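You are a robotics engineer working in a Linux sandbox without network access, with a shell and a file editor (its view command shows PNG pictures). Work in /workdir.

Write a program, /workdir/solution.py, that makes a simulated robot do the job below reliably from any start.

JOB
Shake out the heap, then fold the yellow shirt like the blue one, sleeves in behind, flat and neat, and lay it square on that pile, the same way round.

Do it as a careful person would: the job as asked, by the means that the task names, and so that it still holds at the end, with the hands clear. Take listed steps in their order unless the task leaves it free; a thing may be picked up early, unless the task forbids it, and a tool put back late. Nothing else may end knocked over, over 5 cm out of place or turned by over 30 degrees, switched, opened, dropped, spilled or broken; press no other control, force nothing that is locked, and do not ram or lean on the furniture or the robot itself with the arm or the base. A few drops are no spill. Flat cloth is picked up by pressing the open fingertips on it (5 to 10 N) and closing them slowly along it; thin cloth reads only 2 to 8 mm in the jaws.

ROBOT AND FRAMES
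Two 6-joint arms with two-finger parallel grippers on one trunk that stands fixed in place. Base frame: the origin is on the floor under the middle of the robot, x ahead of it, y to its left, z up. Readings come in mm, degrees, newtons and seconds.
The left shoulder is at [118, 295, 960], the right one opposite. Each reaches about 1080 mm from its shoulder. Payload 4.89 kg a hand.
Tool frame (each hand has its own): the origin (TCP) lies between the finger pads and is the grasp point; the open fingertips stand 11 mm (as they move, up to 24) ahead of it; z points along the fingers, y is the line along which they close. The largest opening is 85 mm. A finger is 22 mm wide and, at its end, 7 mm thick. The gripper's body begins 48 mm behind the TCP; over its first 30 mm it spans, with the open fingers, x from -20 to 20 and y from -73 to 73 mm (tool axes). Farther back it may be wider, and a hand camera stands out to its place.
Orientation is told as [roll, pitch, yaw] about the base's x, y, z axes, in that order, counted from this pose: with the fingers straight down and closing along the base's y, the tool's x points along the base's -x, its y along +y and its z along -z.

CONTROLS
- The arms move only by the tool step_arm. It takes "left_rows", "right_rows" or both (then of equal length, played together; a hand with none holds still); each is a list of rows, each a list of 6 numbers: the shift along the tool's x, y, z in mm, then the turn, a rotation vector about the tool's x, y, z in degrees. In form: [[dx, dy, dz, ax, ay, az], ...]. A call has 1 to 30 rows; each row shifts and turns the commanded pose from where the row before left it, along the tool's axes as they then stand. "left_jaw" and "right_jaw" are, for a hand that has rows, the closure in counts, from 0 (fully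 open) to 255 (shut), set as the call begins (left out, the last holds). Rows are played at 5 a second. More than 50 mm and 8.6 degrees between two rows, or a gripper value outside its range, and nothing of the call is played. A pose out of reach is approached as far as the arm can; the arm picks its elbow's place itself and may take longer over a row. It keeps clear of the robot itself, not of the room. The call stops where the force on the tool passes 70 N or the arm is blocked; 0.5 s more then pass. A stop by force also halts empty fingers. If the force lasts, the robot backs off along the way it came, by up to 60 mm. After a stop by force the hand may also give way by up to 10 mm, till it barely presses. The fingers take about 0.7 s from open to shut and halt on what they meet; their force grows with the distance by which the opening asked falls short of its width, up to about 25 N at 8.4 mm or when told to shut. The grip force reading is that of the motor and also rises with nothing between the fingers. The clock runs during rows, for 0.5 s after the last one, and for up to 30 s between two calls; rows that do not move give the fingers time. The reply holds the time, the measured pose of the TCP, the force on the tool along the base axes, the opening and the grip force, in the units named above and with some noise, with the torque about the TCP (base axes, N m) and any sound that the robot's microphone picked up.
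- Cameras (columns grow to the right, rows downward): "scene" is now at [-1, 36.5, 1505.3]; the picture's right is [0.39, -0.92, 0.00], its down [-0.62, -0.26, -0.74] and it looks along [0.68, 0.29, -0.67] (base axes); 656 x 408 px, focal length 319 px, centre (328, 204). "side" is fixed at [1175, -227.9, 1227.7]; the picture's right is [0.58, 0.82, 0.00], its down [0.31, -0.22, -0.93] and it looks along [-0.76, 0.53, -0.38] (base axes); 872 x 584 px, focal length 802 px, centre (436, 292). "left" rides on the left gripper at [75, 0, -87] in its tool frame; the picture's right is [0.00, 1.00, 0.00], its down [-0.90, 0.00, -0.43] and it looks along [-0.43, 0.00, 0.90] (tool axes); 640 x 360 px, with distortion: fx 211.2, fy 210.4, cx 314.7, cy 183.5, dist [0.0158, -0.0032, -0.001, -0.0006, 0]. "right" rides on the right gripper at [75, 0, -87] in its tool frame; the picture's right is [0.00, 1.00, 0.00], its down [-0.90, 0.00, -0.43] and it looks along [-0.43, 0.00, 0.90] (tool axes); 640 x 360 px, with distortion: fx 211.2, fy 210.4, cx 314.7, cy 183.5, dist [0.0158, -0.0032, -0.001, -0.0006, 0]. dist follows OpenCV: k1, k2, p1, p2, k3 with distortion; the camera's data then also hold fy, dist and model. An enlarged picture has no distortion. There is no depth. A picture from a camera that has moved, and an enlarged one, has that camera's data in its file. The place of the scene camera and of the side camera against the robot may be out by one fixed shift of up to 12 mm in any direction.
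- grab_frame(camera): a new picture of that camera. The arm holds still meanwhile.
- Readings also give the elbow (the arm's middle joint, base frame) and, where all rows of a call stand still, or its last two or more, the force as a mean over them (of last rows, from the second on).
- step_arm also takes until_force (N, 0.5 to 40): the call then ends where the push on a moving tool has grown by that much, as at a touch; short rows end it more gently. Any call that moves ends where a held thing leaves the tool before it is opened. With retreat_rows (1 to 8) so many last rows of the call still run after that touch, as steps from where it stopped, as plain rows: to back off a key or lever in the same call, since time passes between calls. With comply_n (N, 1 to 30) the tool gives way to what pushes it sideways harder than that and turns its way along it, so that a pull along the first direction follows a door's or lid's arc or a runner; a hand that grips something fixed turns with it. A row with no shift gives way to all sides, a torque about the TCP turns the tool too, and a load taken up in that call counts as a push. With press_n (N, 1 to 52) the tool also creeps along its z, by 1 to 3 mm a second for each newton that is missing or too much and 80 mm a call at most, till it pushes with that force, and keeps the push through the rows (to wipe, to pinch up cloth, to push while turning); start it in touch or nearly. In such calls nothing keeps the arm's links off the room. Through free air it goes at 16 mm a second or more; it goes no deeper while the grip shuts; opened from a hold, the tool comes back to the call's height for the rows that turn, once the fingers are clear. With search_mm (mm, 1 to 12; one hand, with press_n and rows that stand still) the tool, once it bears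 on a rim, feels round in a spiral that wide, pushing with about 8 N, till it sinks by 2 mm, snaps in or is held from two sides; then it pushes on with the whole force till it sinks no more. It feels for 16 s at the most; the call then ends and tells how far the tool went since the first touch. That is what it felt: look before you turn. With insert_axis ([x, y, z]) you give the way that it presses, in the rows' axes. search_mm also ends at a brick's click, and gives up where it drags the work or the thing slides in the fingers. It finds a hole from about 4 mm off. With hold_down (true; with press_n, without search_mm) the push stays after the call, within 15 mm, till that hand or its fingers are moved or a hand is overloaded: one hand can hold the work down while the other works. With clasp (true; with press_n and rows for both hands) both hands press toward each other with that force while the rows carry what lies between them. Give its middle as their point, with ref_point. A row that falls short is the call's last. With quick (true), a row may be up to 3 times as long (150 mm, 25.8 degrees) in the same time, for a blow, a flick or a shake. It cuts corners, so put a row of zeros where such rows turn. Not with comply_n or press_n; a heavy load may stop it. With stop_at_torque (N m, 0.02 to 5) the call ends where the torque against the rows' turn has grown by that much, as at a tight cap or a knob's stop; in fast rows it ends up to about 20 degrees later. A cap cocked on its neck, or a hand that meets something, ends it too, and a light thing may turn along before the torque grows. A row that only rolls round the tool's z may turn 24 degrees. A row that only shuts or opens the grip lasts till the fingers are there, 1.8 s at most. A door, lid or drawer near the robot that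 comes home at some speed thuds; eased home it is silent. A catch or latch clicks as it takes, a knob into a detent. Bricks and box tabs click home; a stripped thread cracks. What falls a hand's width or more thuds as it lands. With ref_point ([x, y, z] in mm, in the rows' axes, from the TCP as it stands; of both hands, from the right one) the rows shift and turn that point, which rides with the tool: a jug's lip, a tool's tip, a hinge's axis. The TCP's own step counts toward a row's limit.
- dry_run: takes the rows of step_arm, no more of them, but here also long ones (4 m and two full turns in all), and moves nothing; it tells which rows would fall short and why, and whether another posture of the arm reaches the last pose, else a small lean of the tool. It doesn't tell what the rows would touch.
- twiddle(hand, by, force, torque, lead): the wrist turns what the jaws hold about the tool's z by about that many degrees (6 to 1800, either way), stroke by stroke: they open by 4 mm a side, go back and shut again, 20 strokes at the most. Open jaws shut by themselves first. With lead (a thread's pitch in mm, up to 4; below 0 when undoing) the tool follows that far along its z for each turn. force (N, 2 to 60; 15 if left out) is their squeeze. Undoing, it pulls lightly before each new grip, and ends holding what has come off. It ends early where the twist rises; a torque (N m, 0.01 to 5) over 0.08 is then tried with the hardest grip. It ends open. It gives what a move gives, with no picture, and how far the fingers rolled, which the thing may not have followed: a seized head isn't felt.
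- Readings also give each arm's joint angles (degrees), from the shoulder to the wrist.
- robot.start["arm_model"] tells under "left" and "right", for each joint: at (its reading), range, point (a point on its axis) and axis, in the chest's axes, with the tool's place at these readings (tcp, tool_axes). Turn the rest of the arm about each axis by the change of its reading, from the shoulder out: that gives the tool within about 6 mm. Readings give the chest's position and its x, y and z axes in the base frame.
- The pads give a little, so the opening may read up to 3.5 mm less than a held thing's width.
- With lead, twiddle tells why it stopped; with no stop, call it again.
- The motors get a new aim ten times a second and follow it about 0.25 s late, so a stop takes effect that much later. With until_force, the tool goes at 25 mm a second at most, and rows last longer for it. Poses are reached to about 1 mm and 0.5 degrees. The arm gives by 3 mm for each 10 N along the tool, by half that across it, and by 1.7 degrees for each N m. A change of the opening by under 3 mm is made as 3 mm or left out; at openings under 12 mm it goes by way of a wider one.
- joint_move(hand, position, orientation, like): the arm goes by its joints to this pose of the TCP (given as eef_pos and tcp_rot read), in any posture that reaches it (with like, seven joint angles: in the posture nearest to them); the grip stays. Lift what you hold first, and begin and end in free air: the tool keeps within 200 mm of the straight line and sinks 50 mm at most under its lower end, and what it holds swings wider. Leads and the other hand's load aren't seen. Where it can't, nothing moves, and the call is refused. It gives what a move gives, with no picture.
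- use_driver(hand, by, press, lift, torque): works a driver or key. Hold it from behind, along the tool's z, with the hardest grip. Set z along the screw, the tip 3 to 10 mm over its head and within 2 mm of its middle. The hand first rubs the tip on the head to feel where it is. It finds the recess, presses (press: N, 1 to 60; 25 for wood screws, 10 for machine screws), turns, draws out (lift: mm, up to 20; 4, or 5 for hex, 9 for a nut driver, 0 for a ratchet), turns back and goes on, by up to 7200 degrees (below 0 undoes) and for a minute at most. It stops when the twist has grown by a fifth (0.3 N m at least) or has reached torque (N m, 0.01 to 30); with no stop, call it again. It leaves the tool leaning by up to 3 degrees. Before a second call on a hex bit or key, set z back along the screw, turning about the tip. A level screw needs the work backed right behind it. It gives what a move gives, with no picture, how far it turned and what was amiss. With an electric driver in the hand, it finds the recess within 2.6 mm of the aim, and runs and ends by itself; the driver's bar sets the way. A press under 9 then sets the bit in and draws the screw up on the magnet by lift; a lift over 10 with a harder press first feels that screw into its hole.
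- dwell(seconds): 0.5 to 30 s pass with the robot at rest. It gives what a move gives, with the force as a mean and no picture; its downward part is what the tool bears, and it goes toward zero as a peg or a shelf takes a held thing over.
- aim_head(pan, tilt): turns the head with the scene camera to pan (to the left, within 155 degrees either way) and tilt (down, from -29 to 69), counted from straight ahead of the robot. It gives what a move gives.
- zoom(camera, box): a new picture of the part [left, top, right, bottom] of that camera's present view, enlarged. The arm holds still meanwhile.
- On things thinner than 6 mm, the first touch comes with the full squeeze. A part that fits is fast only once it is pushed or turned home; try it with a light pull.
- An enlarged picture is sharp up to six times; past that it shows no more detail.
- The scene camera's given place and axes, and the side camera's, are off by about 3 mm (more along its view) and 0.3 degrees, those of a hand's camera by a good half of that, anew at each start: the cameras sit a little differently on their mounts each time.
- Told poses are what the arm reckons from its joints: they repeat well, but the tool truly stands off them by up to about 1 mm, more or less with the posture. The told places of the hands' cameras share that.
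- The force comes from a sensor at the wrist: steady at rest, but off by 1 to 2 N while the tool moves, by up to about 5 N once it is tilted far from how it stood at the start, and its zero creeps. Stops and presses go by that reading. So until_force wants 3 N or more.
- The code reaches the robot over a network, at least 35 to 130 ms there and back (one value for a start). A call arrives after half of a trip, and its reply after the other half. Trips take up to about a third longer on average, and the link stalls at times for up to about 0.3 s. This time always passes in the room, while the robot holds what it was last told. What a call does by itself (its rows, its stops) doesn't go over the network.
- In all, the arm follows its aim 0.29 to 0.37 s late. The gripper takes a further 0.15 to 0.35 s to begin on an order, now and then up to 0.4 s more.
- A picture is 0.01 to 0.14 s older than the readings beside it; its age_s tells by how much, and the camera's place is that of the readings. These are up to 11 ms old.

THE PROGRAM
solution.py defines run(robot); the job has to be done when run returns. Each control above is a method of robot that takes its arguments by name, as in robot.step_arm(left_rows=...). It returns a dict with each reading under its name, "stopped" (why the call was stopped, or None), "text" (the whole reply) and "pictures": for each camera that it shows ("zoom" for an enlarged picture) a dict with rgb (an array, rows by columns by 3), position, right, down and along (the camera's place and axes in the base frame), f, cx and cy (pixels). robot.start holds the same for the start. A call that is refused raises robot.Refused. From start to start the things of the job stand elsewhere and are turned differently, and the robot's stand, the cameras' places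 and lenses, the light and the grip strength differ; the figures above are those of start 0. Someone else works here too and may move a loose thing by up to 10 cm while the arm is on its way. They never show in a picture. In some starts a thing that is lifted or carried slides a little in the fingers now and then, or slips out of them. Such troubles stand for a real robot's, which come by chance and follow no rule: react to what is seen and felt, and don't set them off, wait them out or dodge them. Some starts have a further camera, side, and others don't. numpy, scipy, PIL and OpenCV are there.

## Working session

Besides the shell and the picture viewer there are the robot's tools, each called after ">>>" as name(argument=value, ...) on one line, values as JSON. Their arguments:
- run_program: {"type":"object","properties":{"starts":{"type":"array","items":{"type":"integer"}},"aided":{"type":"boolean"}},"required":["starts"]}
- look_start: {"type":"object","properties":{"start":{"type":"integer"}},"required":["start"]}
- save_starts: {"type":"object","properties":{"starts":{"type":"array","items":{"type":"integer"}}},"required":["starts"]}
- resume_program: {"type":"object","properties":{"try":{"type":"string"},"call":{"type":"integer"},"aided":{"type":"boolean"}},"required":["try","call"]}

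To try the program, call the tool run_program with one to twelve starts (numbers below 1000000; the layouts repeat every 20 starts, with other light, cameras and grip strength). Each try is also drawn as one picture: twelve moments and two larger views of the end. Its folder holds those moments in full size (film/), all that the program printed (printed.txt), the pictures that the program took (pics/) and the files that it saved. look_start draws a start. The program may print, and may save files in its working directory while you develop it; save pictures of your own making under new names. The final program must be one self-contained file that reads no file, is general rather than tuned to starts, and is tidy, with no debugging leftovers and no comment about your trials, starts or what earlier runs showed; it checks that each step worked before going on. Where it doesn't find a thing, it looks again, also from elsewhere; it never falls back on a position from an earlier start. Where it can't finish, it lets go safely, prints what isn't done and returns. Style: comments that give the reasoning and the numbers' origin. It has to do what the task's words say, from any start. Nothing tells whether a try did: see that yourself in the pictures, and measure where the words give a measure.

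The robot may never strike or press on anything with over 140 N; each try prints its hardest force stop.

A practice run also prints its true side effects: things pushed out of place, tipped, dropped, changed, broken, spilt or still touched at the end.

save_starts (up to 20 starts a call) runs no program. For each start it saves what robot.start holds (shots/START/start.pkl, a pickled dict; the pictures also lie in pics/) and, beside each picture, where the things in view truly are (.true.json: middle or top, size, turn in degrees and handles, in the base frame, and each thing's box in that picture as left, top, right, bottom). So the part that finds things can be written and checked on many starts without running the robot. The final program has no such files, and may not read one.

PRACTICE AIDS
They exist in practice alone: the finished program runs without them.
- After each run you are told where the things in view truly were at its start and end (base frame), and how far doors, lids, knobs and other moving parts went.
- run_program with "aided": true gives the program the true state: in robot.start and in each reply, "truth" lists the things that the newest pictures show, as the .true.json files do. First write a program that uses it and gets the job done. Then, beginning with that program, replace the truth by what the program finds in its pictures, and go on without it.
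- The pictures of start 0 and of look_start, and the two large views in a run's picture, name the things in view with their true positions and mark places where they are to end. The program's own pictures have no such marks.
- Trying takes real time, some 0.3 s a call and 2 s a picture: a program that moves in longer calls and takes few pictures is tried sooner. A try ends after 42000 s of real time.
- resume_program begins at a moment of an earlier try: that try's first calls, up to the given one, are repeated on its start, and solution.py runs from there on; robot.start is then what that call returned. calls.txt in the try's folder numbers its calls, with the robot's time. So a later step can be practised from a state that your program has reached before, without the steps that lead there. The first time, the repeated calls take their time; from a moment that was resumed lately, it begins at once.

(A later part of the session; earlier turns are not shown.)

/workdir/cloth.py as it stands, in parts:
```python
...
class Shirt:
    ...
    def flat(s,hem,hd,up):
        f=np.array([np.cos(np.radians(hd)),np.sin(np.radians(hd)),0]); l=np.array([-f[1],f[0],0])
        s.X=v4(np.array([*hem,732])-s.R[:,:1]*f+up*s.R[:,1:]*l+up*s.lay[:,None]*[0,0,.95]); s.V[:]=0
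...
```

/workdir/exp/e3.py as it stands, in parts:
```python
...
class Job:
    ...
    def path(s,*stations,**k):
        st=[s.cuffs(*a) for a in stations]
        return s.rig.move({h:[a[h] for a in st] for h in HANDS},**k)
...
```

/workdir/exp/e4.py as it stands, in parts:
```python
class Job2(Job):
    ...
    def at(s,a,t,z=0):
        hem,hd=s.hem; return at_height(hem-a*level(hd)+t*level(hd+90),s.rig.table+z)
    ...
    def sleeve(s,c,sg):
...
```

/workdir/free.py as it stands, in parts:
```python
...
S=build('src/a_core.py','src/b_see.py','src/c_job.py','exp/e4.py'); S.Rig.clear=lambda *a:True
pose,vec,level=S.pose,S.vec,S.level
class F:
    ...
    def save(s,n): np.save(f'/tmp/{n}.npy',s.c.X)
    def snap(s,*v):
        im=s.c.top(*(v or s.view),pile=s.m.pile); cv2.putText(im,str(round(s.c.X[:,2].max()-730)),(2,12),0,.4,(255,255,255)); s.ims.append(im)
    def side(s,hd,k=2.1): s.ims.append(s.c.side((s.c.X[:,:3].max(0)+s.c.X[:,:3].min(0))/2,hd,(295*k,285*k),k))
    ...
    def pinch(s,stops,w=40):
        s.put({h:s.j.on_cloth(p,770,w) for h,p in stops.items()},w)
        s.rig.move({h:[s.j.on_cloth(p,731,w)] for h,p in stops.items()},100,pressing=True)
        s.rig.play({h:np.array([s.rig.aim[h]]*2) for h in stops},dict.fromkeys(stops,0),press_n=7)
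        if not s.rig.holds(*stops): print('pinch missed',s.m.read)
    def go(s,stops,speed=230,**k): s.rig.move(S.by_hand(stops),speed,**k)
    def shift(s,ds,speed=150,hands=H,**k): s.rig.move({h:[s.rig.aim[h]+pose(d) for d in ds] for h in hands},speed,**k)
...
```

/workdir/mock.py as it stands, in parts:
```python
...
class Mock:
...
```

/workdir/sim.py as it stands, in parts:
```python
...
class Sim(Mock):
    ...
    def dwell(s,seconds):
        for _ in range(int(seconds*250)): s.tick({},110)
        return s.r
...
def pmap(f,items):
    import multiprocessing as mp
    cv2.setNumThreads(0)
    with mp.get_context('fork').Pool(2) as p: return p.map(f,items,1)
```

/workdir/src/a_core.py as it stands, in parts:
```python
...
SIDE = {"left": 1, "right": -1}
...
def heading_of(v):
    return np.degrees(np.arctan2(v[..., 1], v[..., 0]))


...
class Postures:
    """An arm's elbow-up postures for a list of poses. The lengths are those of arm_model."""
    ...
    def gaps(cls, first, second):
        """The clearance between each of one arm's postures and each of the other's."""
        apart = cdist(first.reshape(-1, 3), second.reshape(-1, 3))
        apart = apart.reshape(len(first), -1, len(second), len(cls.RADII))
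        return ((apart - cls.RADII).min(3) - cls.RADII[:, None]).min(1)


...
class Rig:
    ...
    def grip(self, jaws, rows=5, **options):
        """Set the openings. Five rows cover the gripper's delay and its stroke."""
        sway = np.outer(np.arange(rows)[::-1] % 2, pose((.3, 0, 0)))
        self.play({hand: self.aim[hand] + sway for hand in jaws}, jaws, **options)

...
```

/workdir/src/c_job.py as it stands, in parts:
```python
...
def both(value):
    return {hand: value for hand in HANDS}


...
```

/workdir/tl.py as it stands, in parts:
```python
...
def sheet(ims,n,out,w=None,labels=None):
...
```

View /workdir/v/a.png

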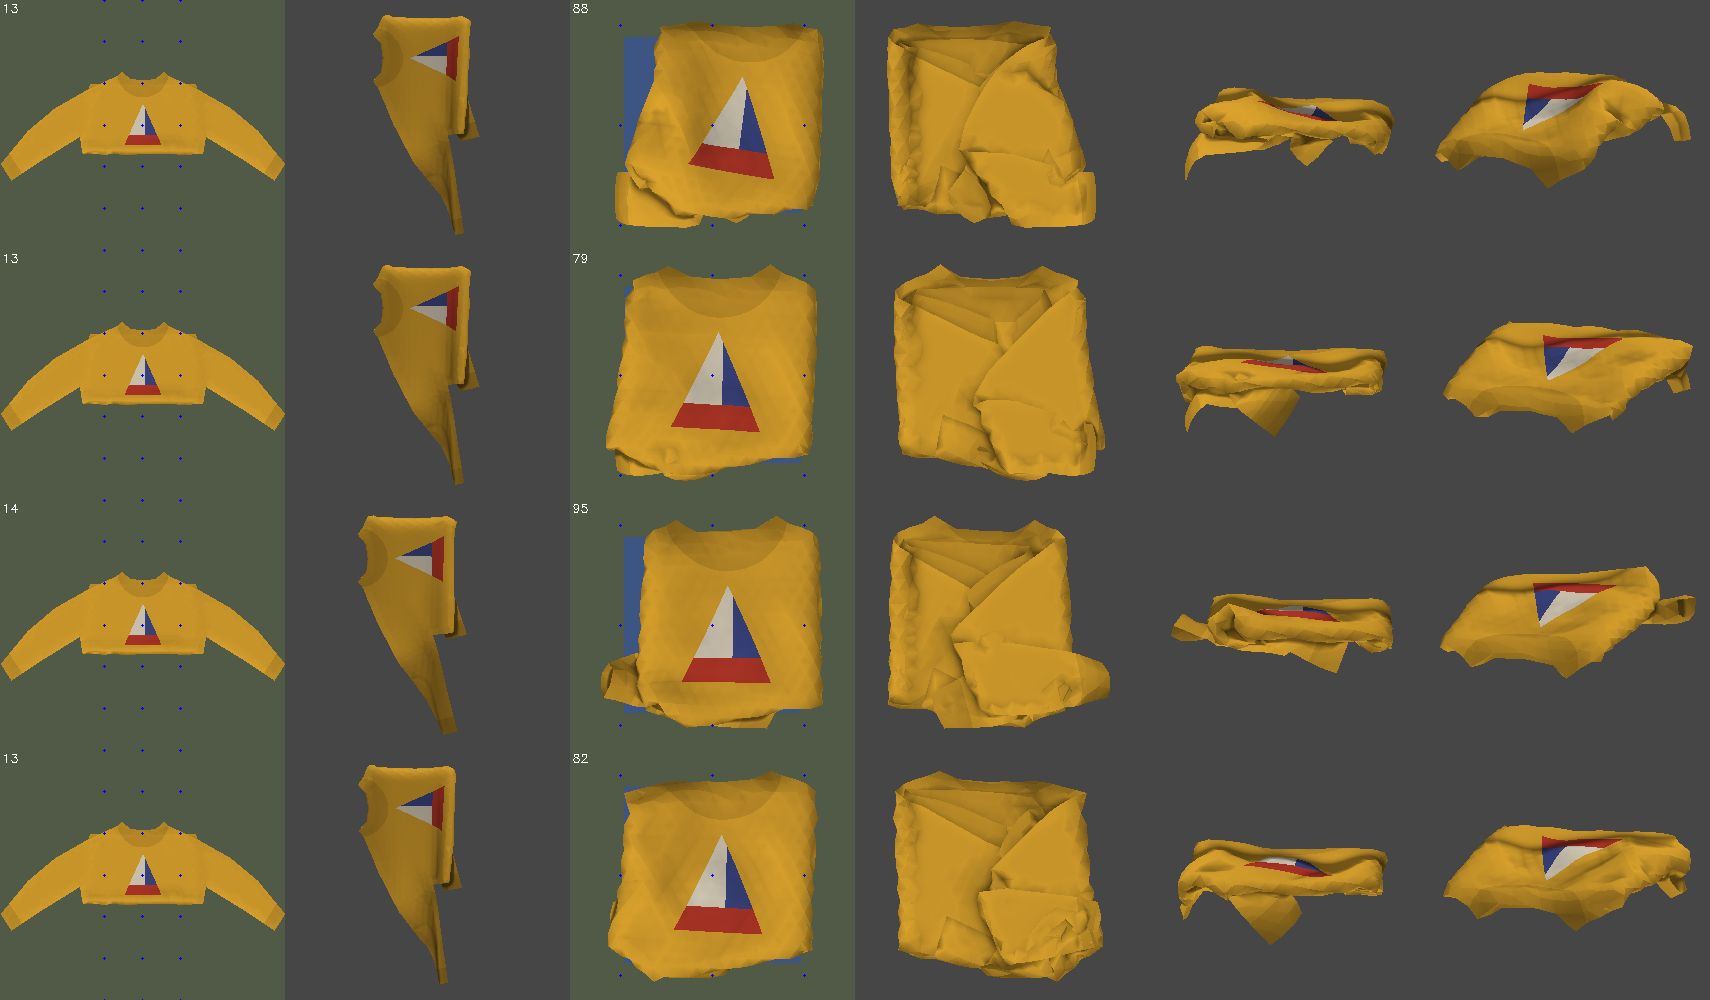

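```bash
cd /workdir
export OMP_NUM_THREADS=1 OPENBLAS_NUM_THREADS=1; cat > /tmp/t12.py <<'E'
import sys; sys.path.insert(0,'/workdir')
from free import *
def one(v):
    src,c,keep=v; f=F(src,c=c,mut=.35); c=f.c; c.X[:,1]+=200; X=c.X; f.view=((720,330),0,(375,427),1.5); half=68
    mid=(c.at(340,80)[0]+c.at(340,-80)[0])/2; y0=c.at(0,0)[1]; pm,ph=f.m.pm,f.m.ph
    def s2(p,z,hd,tl=0): return {h:pose(vec(*p[:2],730+z)+S.SIDE[h]*half*level(hd+90),hd+90,0,-tl) for h in H}
    st=lambda a,z,tl=0:s2((mid,y0+a),z,90,tl); G=338; M=(G+keep)/2+(8 if keep<20 else -8)
    f.pinch(st(G,0),36)
    f.go([st(G-10,30),st(keep+20,G-keep)],220); f.ims.append(c.side(vec(mid,y0,900),250,(375,427),1.5,10))
    f.go([st(keep-40,G-keep-20),st(2*keep-M-25,G-M),st(2*keep-2*M+G,35,-40),st(2*keep-2*M+G,22,-40)],200)
    f.rig.grip(S.both(30),2); f.shift([(0,20,10),(0,20,70)]); f.snap(); f.save('s11'+src[2:])
    mid=(c.at(340,80)[0]+c.at(340,-80)[0])/2; y=c.at(332,70)[1]; f.pinch(s2((mid,y),0,90),44)
    on=lambda d,z,tl=0:s2(pm+d*level(ph),51+z,ph,-tl)
    f.go([s2((mid,y-80),100,90),s2((mid,y-140),240,90),on(-95,205)],220,smooth=3,rest=2)
    f.go([on(-92,160),on(-30,120,10),on(55,45,25),on(68,22,25)],150,smooth=2)
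    f.rig.grip(S.both(40),2); f.shift([15*level(ph)+(0,0,10),20*level(ph)+(0,0,70)]); f.snap(pm,ph,(250,285),1.)
    return f.ims
R=pmap(one,[('s7a',13,45),('s7b',13,30),('s7i',15,45),('s7b',13,0),('s7c',15,15),('s7d',11,-20)]); sheet(sum(R,[]),6,'/workdir/v/a.png')
E
time python3 /tmp/t12.py
```

```text
real	2m22.430s
user	4m40.816s
sys	0m0.111s
```

View /workdir/v/a.png

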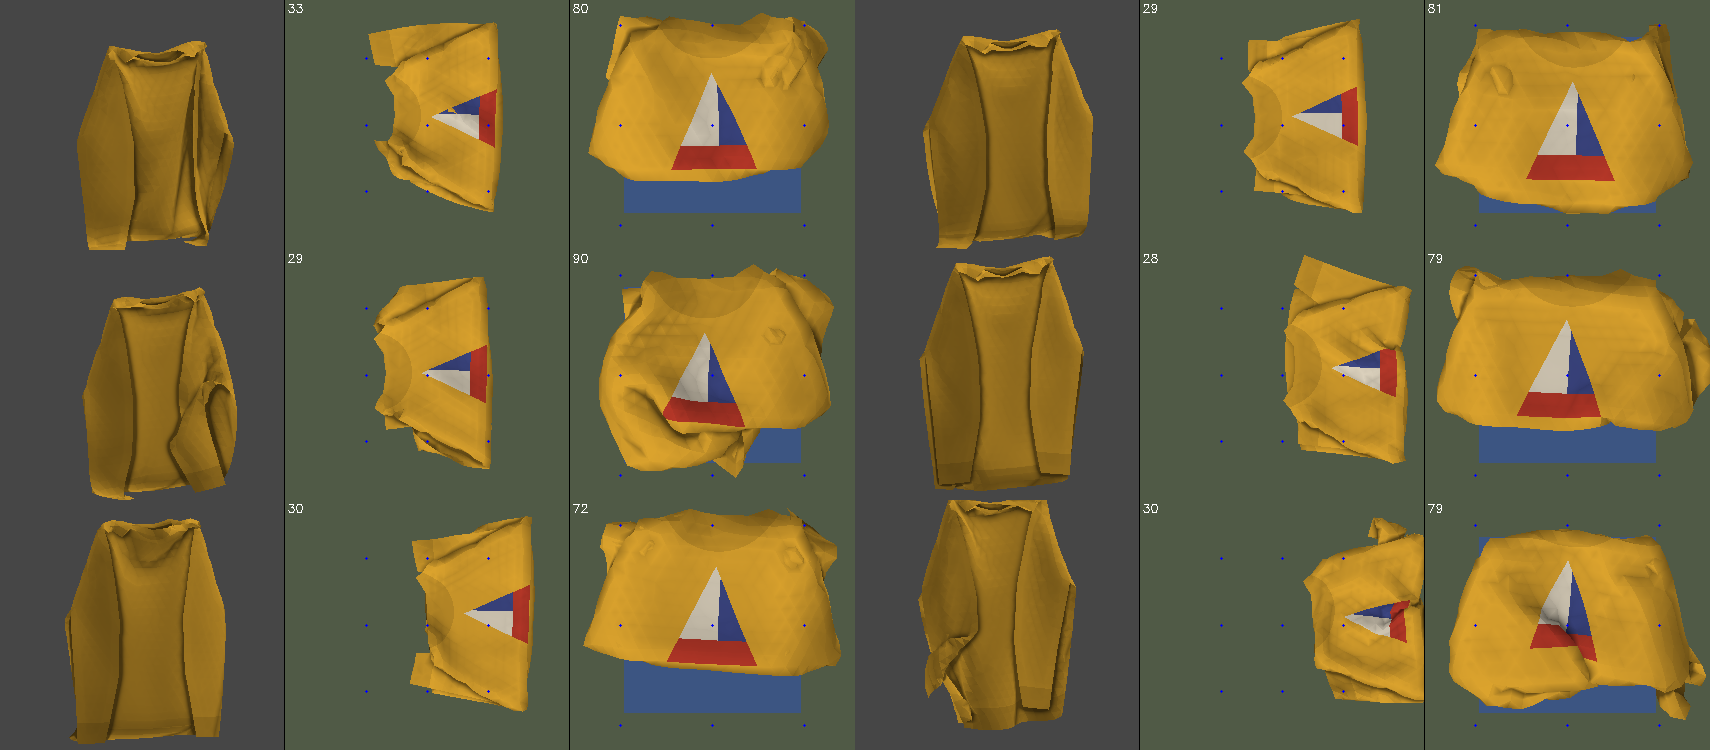

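```bash
cd /workdir
export OMP_NUM_THREADS=1 OPENBLAS_NUM_THREADS=1; cat > /tmp/t13.py <<'E'
import sys; sys.path.insert(0,'/workdir')
from free import *
def one(v):
    name,c,mode,hf=v; f=F(None,c=c,mut=.35); c=f.c; c.flat((700,90),-90,1); f.m.dwell(.2)
    sg=1 if c.at(10,120)[0]>660 else -1; f.view=((760,290),0,(500,570),2)
    def at(a,t):
        w=np.exp(-np.sum((c.R-(a,sg*t))**2,1)/120); return w@c.X[:,:3]/w.sum()
    hem,sh=at(14,86),at(336,86); L=325; hd=S.heading_of(sh-hem); f.pinch({'left':pose(sh,hd),'right':pose(hem,hd)},30)
    def st(x,z,tl=0,y=0): return {'left':pose((x,120+L+y,730+z),90,0,-tl),'right':pose((x,120+y,730+z),90,0,-tl)}
    f.go([st(hem[0],40),st(hem[0]-60,250),st(900,530,30,-70)],330,smooth=4,rest=3)
    f.go([st(960,470,45,-70),st(970,420,45,-70),st(830,230,45),st(620,40,55),st(555,14,55)],260,smooth=3)
    f.rig.grip(S.both(24),2); f.shift([(-30,0,10),(-40,0,70)]); f.snap(); f.save('s3'+name); f.view=((640,290),0,(375,427),1.5)
    X=c.X[:,:3]; x0=np.percentile(X[:,0],2); Fx=x0+168; y0=at(0,0)[1]-5; hem=at(16,-122); r=hem[0]-Fx
    P=lambda a,t,z:(Fx+t,y0+a,730+z); Hm=[P(16,r*.7,r*.6),P(16,r*.2,r),P(16,-r*.6,r*.7),P(16,-r*.75,16)]
    if mode=='cuff': g=at(140,-318); W=[P(170,150,85),P(200,0,225),P(190,-110,115),P(85,-100,22)]; h0=0
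    if mode=='cuff2': g=at(140,-318); W=[P(170,150,85),P(200,0,235),P(220,-140,95),P(130,-120,22)]; h0=0
    if mode=='mid': g=at(240,-240); W=[P(240,110,45),P(240,0,150),P(240,-80,80),P(240,-140,22)]; h0=90
    f.pinch({'left':pose(g,h0),'right':pose(hem,90)},30)
    f.go([{'left':pose(w,h0),'right':pose(h,90,0,15*k)} for k,(w,h) in enumerate(zip(W,Hm))],200)
    f.rig.grip(S.both(24),2); f.shift([(-15,0,10),(-15,0,70)]); f.snap(); f.save('s4'+name)
    mid=x0+88; pm,ph=f.m.pm,f.m.ph
    def s2(p,z,hd,tl=0,half=68): return {h:pose(vec(*p[:2],730+z)+S.SIDE[h]*half*level(hd+90),hd+90,0,-tl) for h in H}
    a,b,k=(336,22,1) if hf=='collar' else (14,325,-1); f.pinch(s2((mid,y0+a),0,90),32)
    f.go([s2((mid,y0+a-20*k),35,90),s2((mid,y0+(a+b)/2+15*k),155,90,20*k),s2((mid,y0+(a+b)/2-25*k),150,90,40*k),s2((mid,y0+b),28,90,60*k)],200)
    f.rig.grip(S.both(26),2); f.shift([(0,-35*k,6),(0,-40*k,70)]); f.snap(); f.save('s5'+name)
    y=(c.at(335,70)[1]+c.at(335,-70)[1])/2; f.pinch(s2((mid,y),0,90),40); e=ph+(180 if k==1 else 0)
    on=lambda d,z,tl=0:s2(pm+d*level(ph),51+z,e,tl*k)
    f.go([s2((mid,y+80*k),100,90),s2((mid,y+140*k),240,90),s2((mid,y),240,(90+e)/2),on(-95,205)],220,smooth=3,rest=2); f.ims.append(c.side(pm-95*level(ph)+(0,0,120),ph+20,(250,285),1,0))
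    T=20 if k==1 else 60; f.go([on(-92,160),on(-30,120,T/2),on(55,45,T),on(68,26,T)],150,smooth=2)
    f.rig.grip(S.both(36),2); f.shift([T*.6*level(ph)+(0,0,8),20*level(ph)+(0,0,70)]); f.snap(pm,ph,(250,285),1.)
    return f.ims
R=pmap(one,[('m',13,'cuff','collar'),('n',15,'cuff2','hem'),('o',13,'mid','hem'),('p',15,'mid','collar')]); sheet(sum(R,[]),6,'/workdir/v/a.png')
E
time python3 /tmp/t13.py
```

```text
real	2m49.429s
user	5m27.390s
sys	0m0.173s
```

View /workdir/v/a.png

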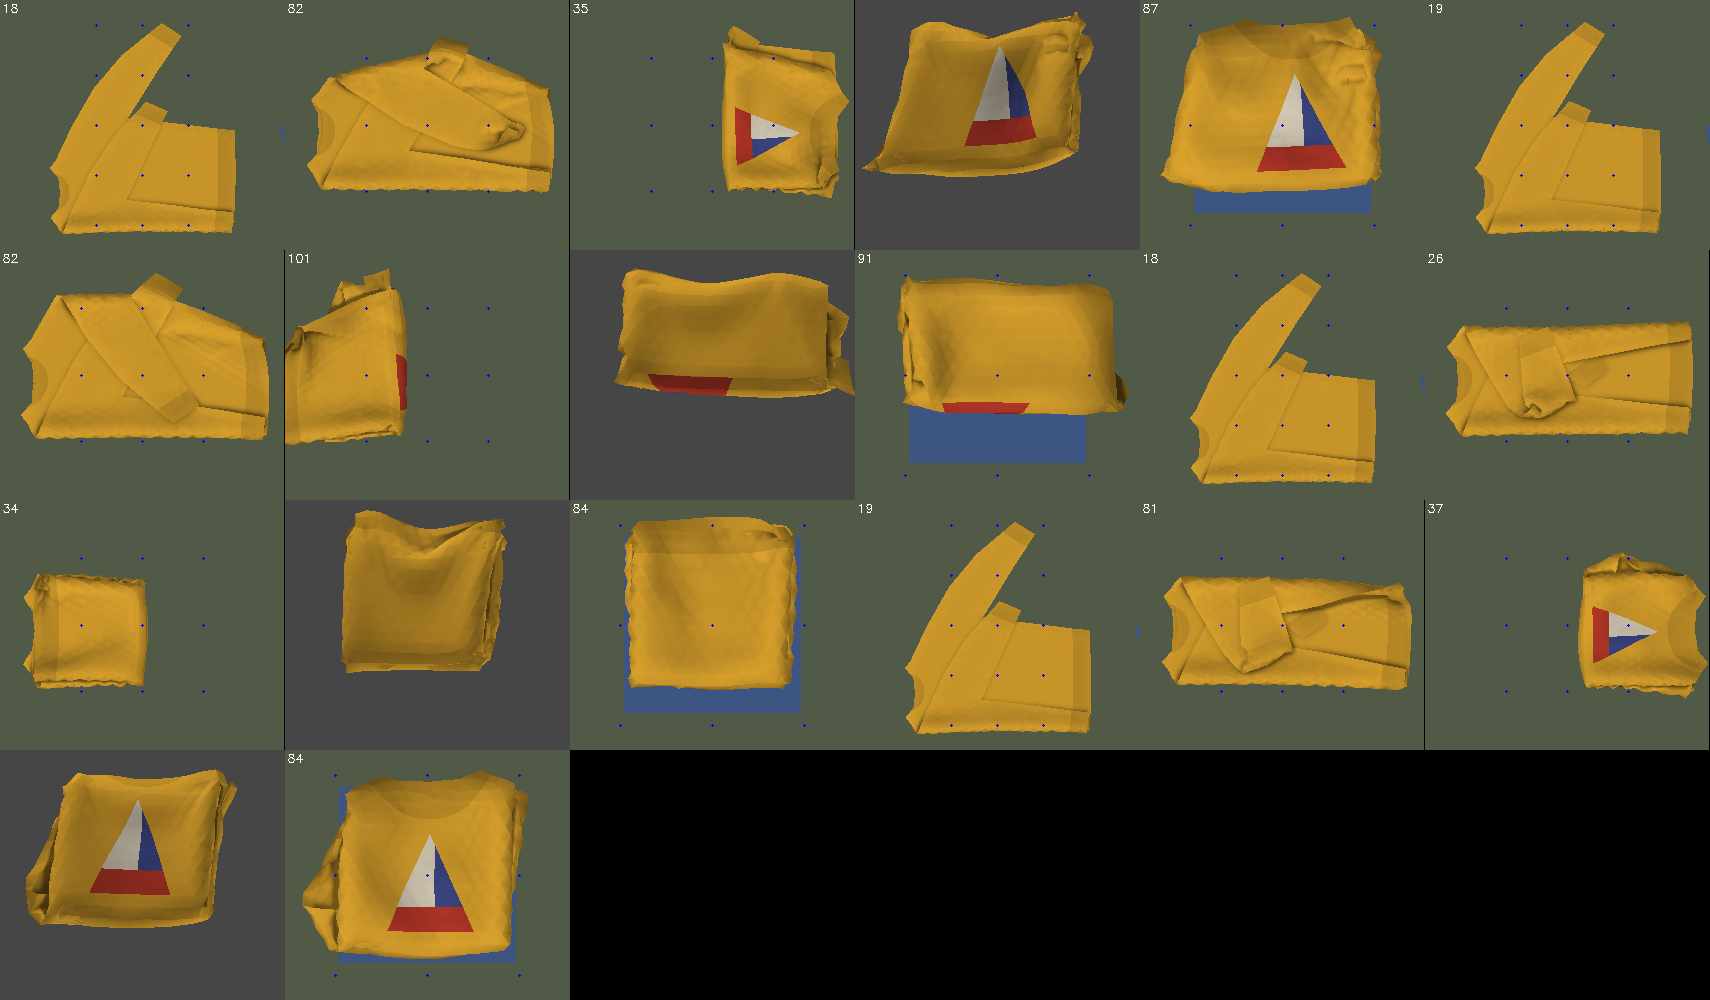

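```bash
cd /workdir
export OMP_NUM_THREADS=1 OPENBLAS_NUM_THREADS=1; cat > /tmp/k1.py <<'E'
import sys; sys.path.insert(0,'/workdir')
from free import *
import itertools
for i in range(20):
    m=Mock(i); b=m.T['folded blue shirt']; pm=vec(*b['centre'][:2],781); ph=b['yaw']+90
    if i==9: pm=vec(810,-73,781); ph=12
    out=[]
    for d in(75,110):
      best=None
      for tl in range(-60,61,5):
        opts={}
        for h in H:
            P=np.array([pose(pm+d*level(ph)+S.SIDE[h]*68*level(ph+90)+(0,0,20),ph+r,l,-tl*np.sign(r)) for r in(90,-90) for l in range(-30,31,6)])
            a=S.Postures(h,P); opts[h]=(P[a.easy],a.balls[a.easy])
        if all(len(o[0]) for o in opts.values()):
            g=S.Postures.gaps(opts['left'][1],opts['right'][1]); c=np.abs(opts['left'][0][:,4])[:,None]+np.abs(opts['right'][0][:,4]); c[g<15]=999
            if c.min()<999: k=np.unravel_index(c.argmin(),c.shape); best=(tl,[(int(opts[h][0][j,3]-ph),int(opts[h][0][j,4])) for h,j in zip(H,k)]); break
      out.append(best)
    print(i,EDGE[i],pm[:2],ph,out)
E
python3 /tmp/k1.py
```

```text
0 515 [675. -61.] 10.0 [(-35, [(90, -12), (90, 30)]), (-25, [(90, -6), (90, 24)])]
1 465 [657. -83.] -7.0 [(-30, [(90, -24), (90, 0)]), (-25, [(90, -30), (90, 0)])]
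2 465 [760. -40.] 16.0 [(-10, [(90, 0), (90, 24)]), (0, [(-90, 0), (90, 0)])]
3 515 [700. -51.] 21.0 [(-20, [(90, 0), (90, 30)]), (-10, [(-90, 0), (90, 0)])]
4 515 [ 710. -138.] 7.0 [(-30, [(90, -30), (90, 18)]), (-25, [(90, -30), (90, 30)])]
5 415 [692. -93.] 14.0 [(-25, [(-90, 6), (90, 0)]), (-20, [(90, -6), (90, 18)])]
6 465 [758. -88.] -11.0 [(-5, [(90, -24), (90, 0)]), (5, [(90, -18), (90, 0)])]
7 515 [708. -86.] 20.0 [(-20, [(-90, 0), (90, 0)]), (-10, [(-90, 0), (90, 0)])]
8 415 [ 584. -126.] 9.0 [(-60, [(90, -24), (90, 24)]), (-50, [(90, -18), (90, 24)])]
9 515 [810. -73.] 12 [(0, [(-90, 6), (90, 0)]), (5, [(90, -6), (90, 6)])]
10 465 [670. -32.] 14.0 [(-30, [(90, 0), (90, 24)]), (-20, [(90, 0), (90, 18)])]
11 365 [ 539. -173.] -14.0 [(-40, [(90, -30), (90, 0)]), (-30, [(90, -24), (90, 0)])]
12 415 [661. -80.] 20.0 [(-30, [(90, 0), (90, 24)]), (-20, [(-90, 0), (90, 0)])]
13 465 [754. -59.] -4.0 [(-15, [(90, -30), (90, 0)]), (-5, [(90, -24), (90, 0)])]
14 465 [675. -44.] 27.0 [(-20, [(-90, 0), (90, 0)]), (-15, [(-90, 24), (90, -24)])]
15 465 [737. -71.] -6.0 [(-15, [(90, -24), (90, 0)]), (-10, [(90, -30), (90, 0)])]
16 465 [734. -69.] 7.0 [(-25, [(90, -18), (90, 30)]), (-15, [(90, -18), (90, 24)])]
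17 415 [619. -99.] -7.0 [(-40, [(90, -30), (90, 0)]), (-30, [(90, -30), (90, 0)])]
18 465 [760. -34.] -32.0 [(5, [(-90, 0), (90, 0)]), (10, [(-90, 0), (90, 0)])]
19 465 [686. -91.] -2.0 [(-30, [(90, -30), (90, 0)]), (-20, [(90, -24), (90, 0)])]
```

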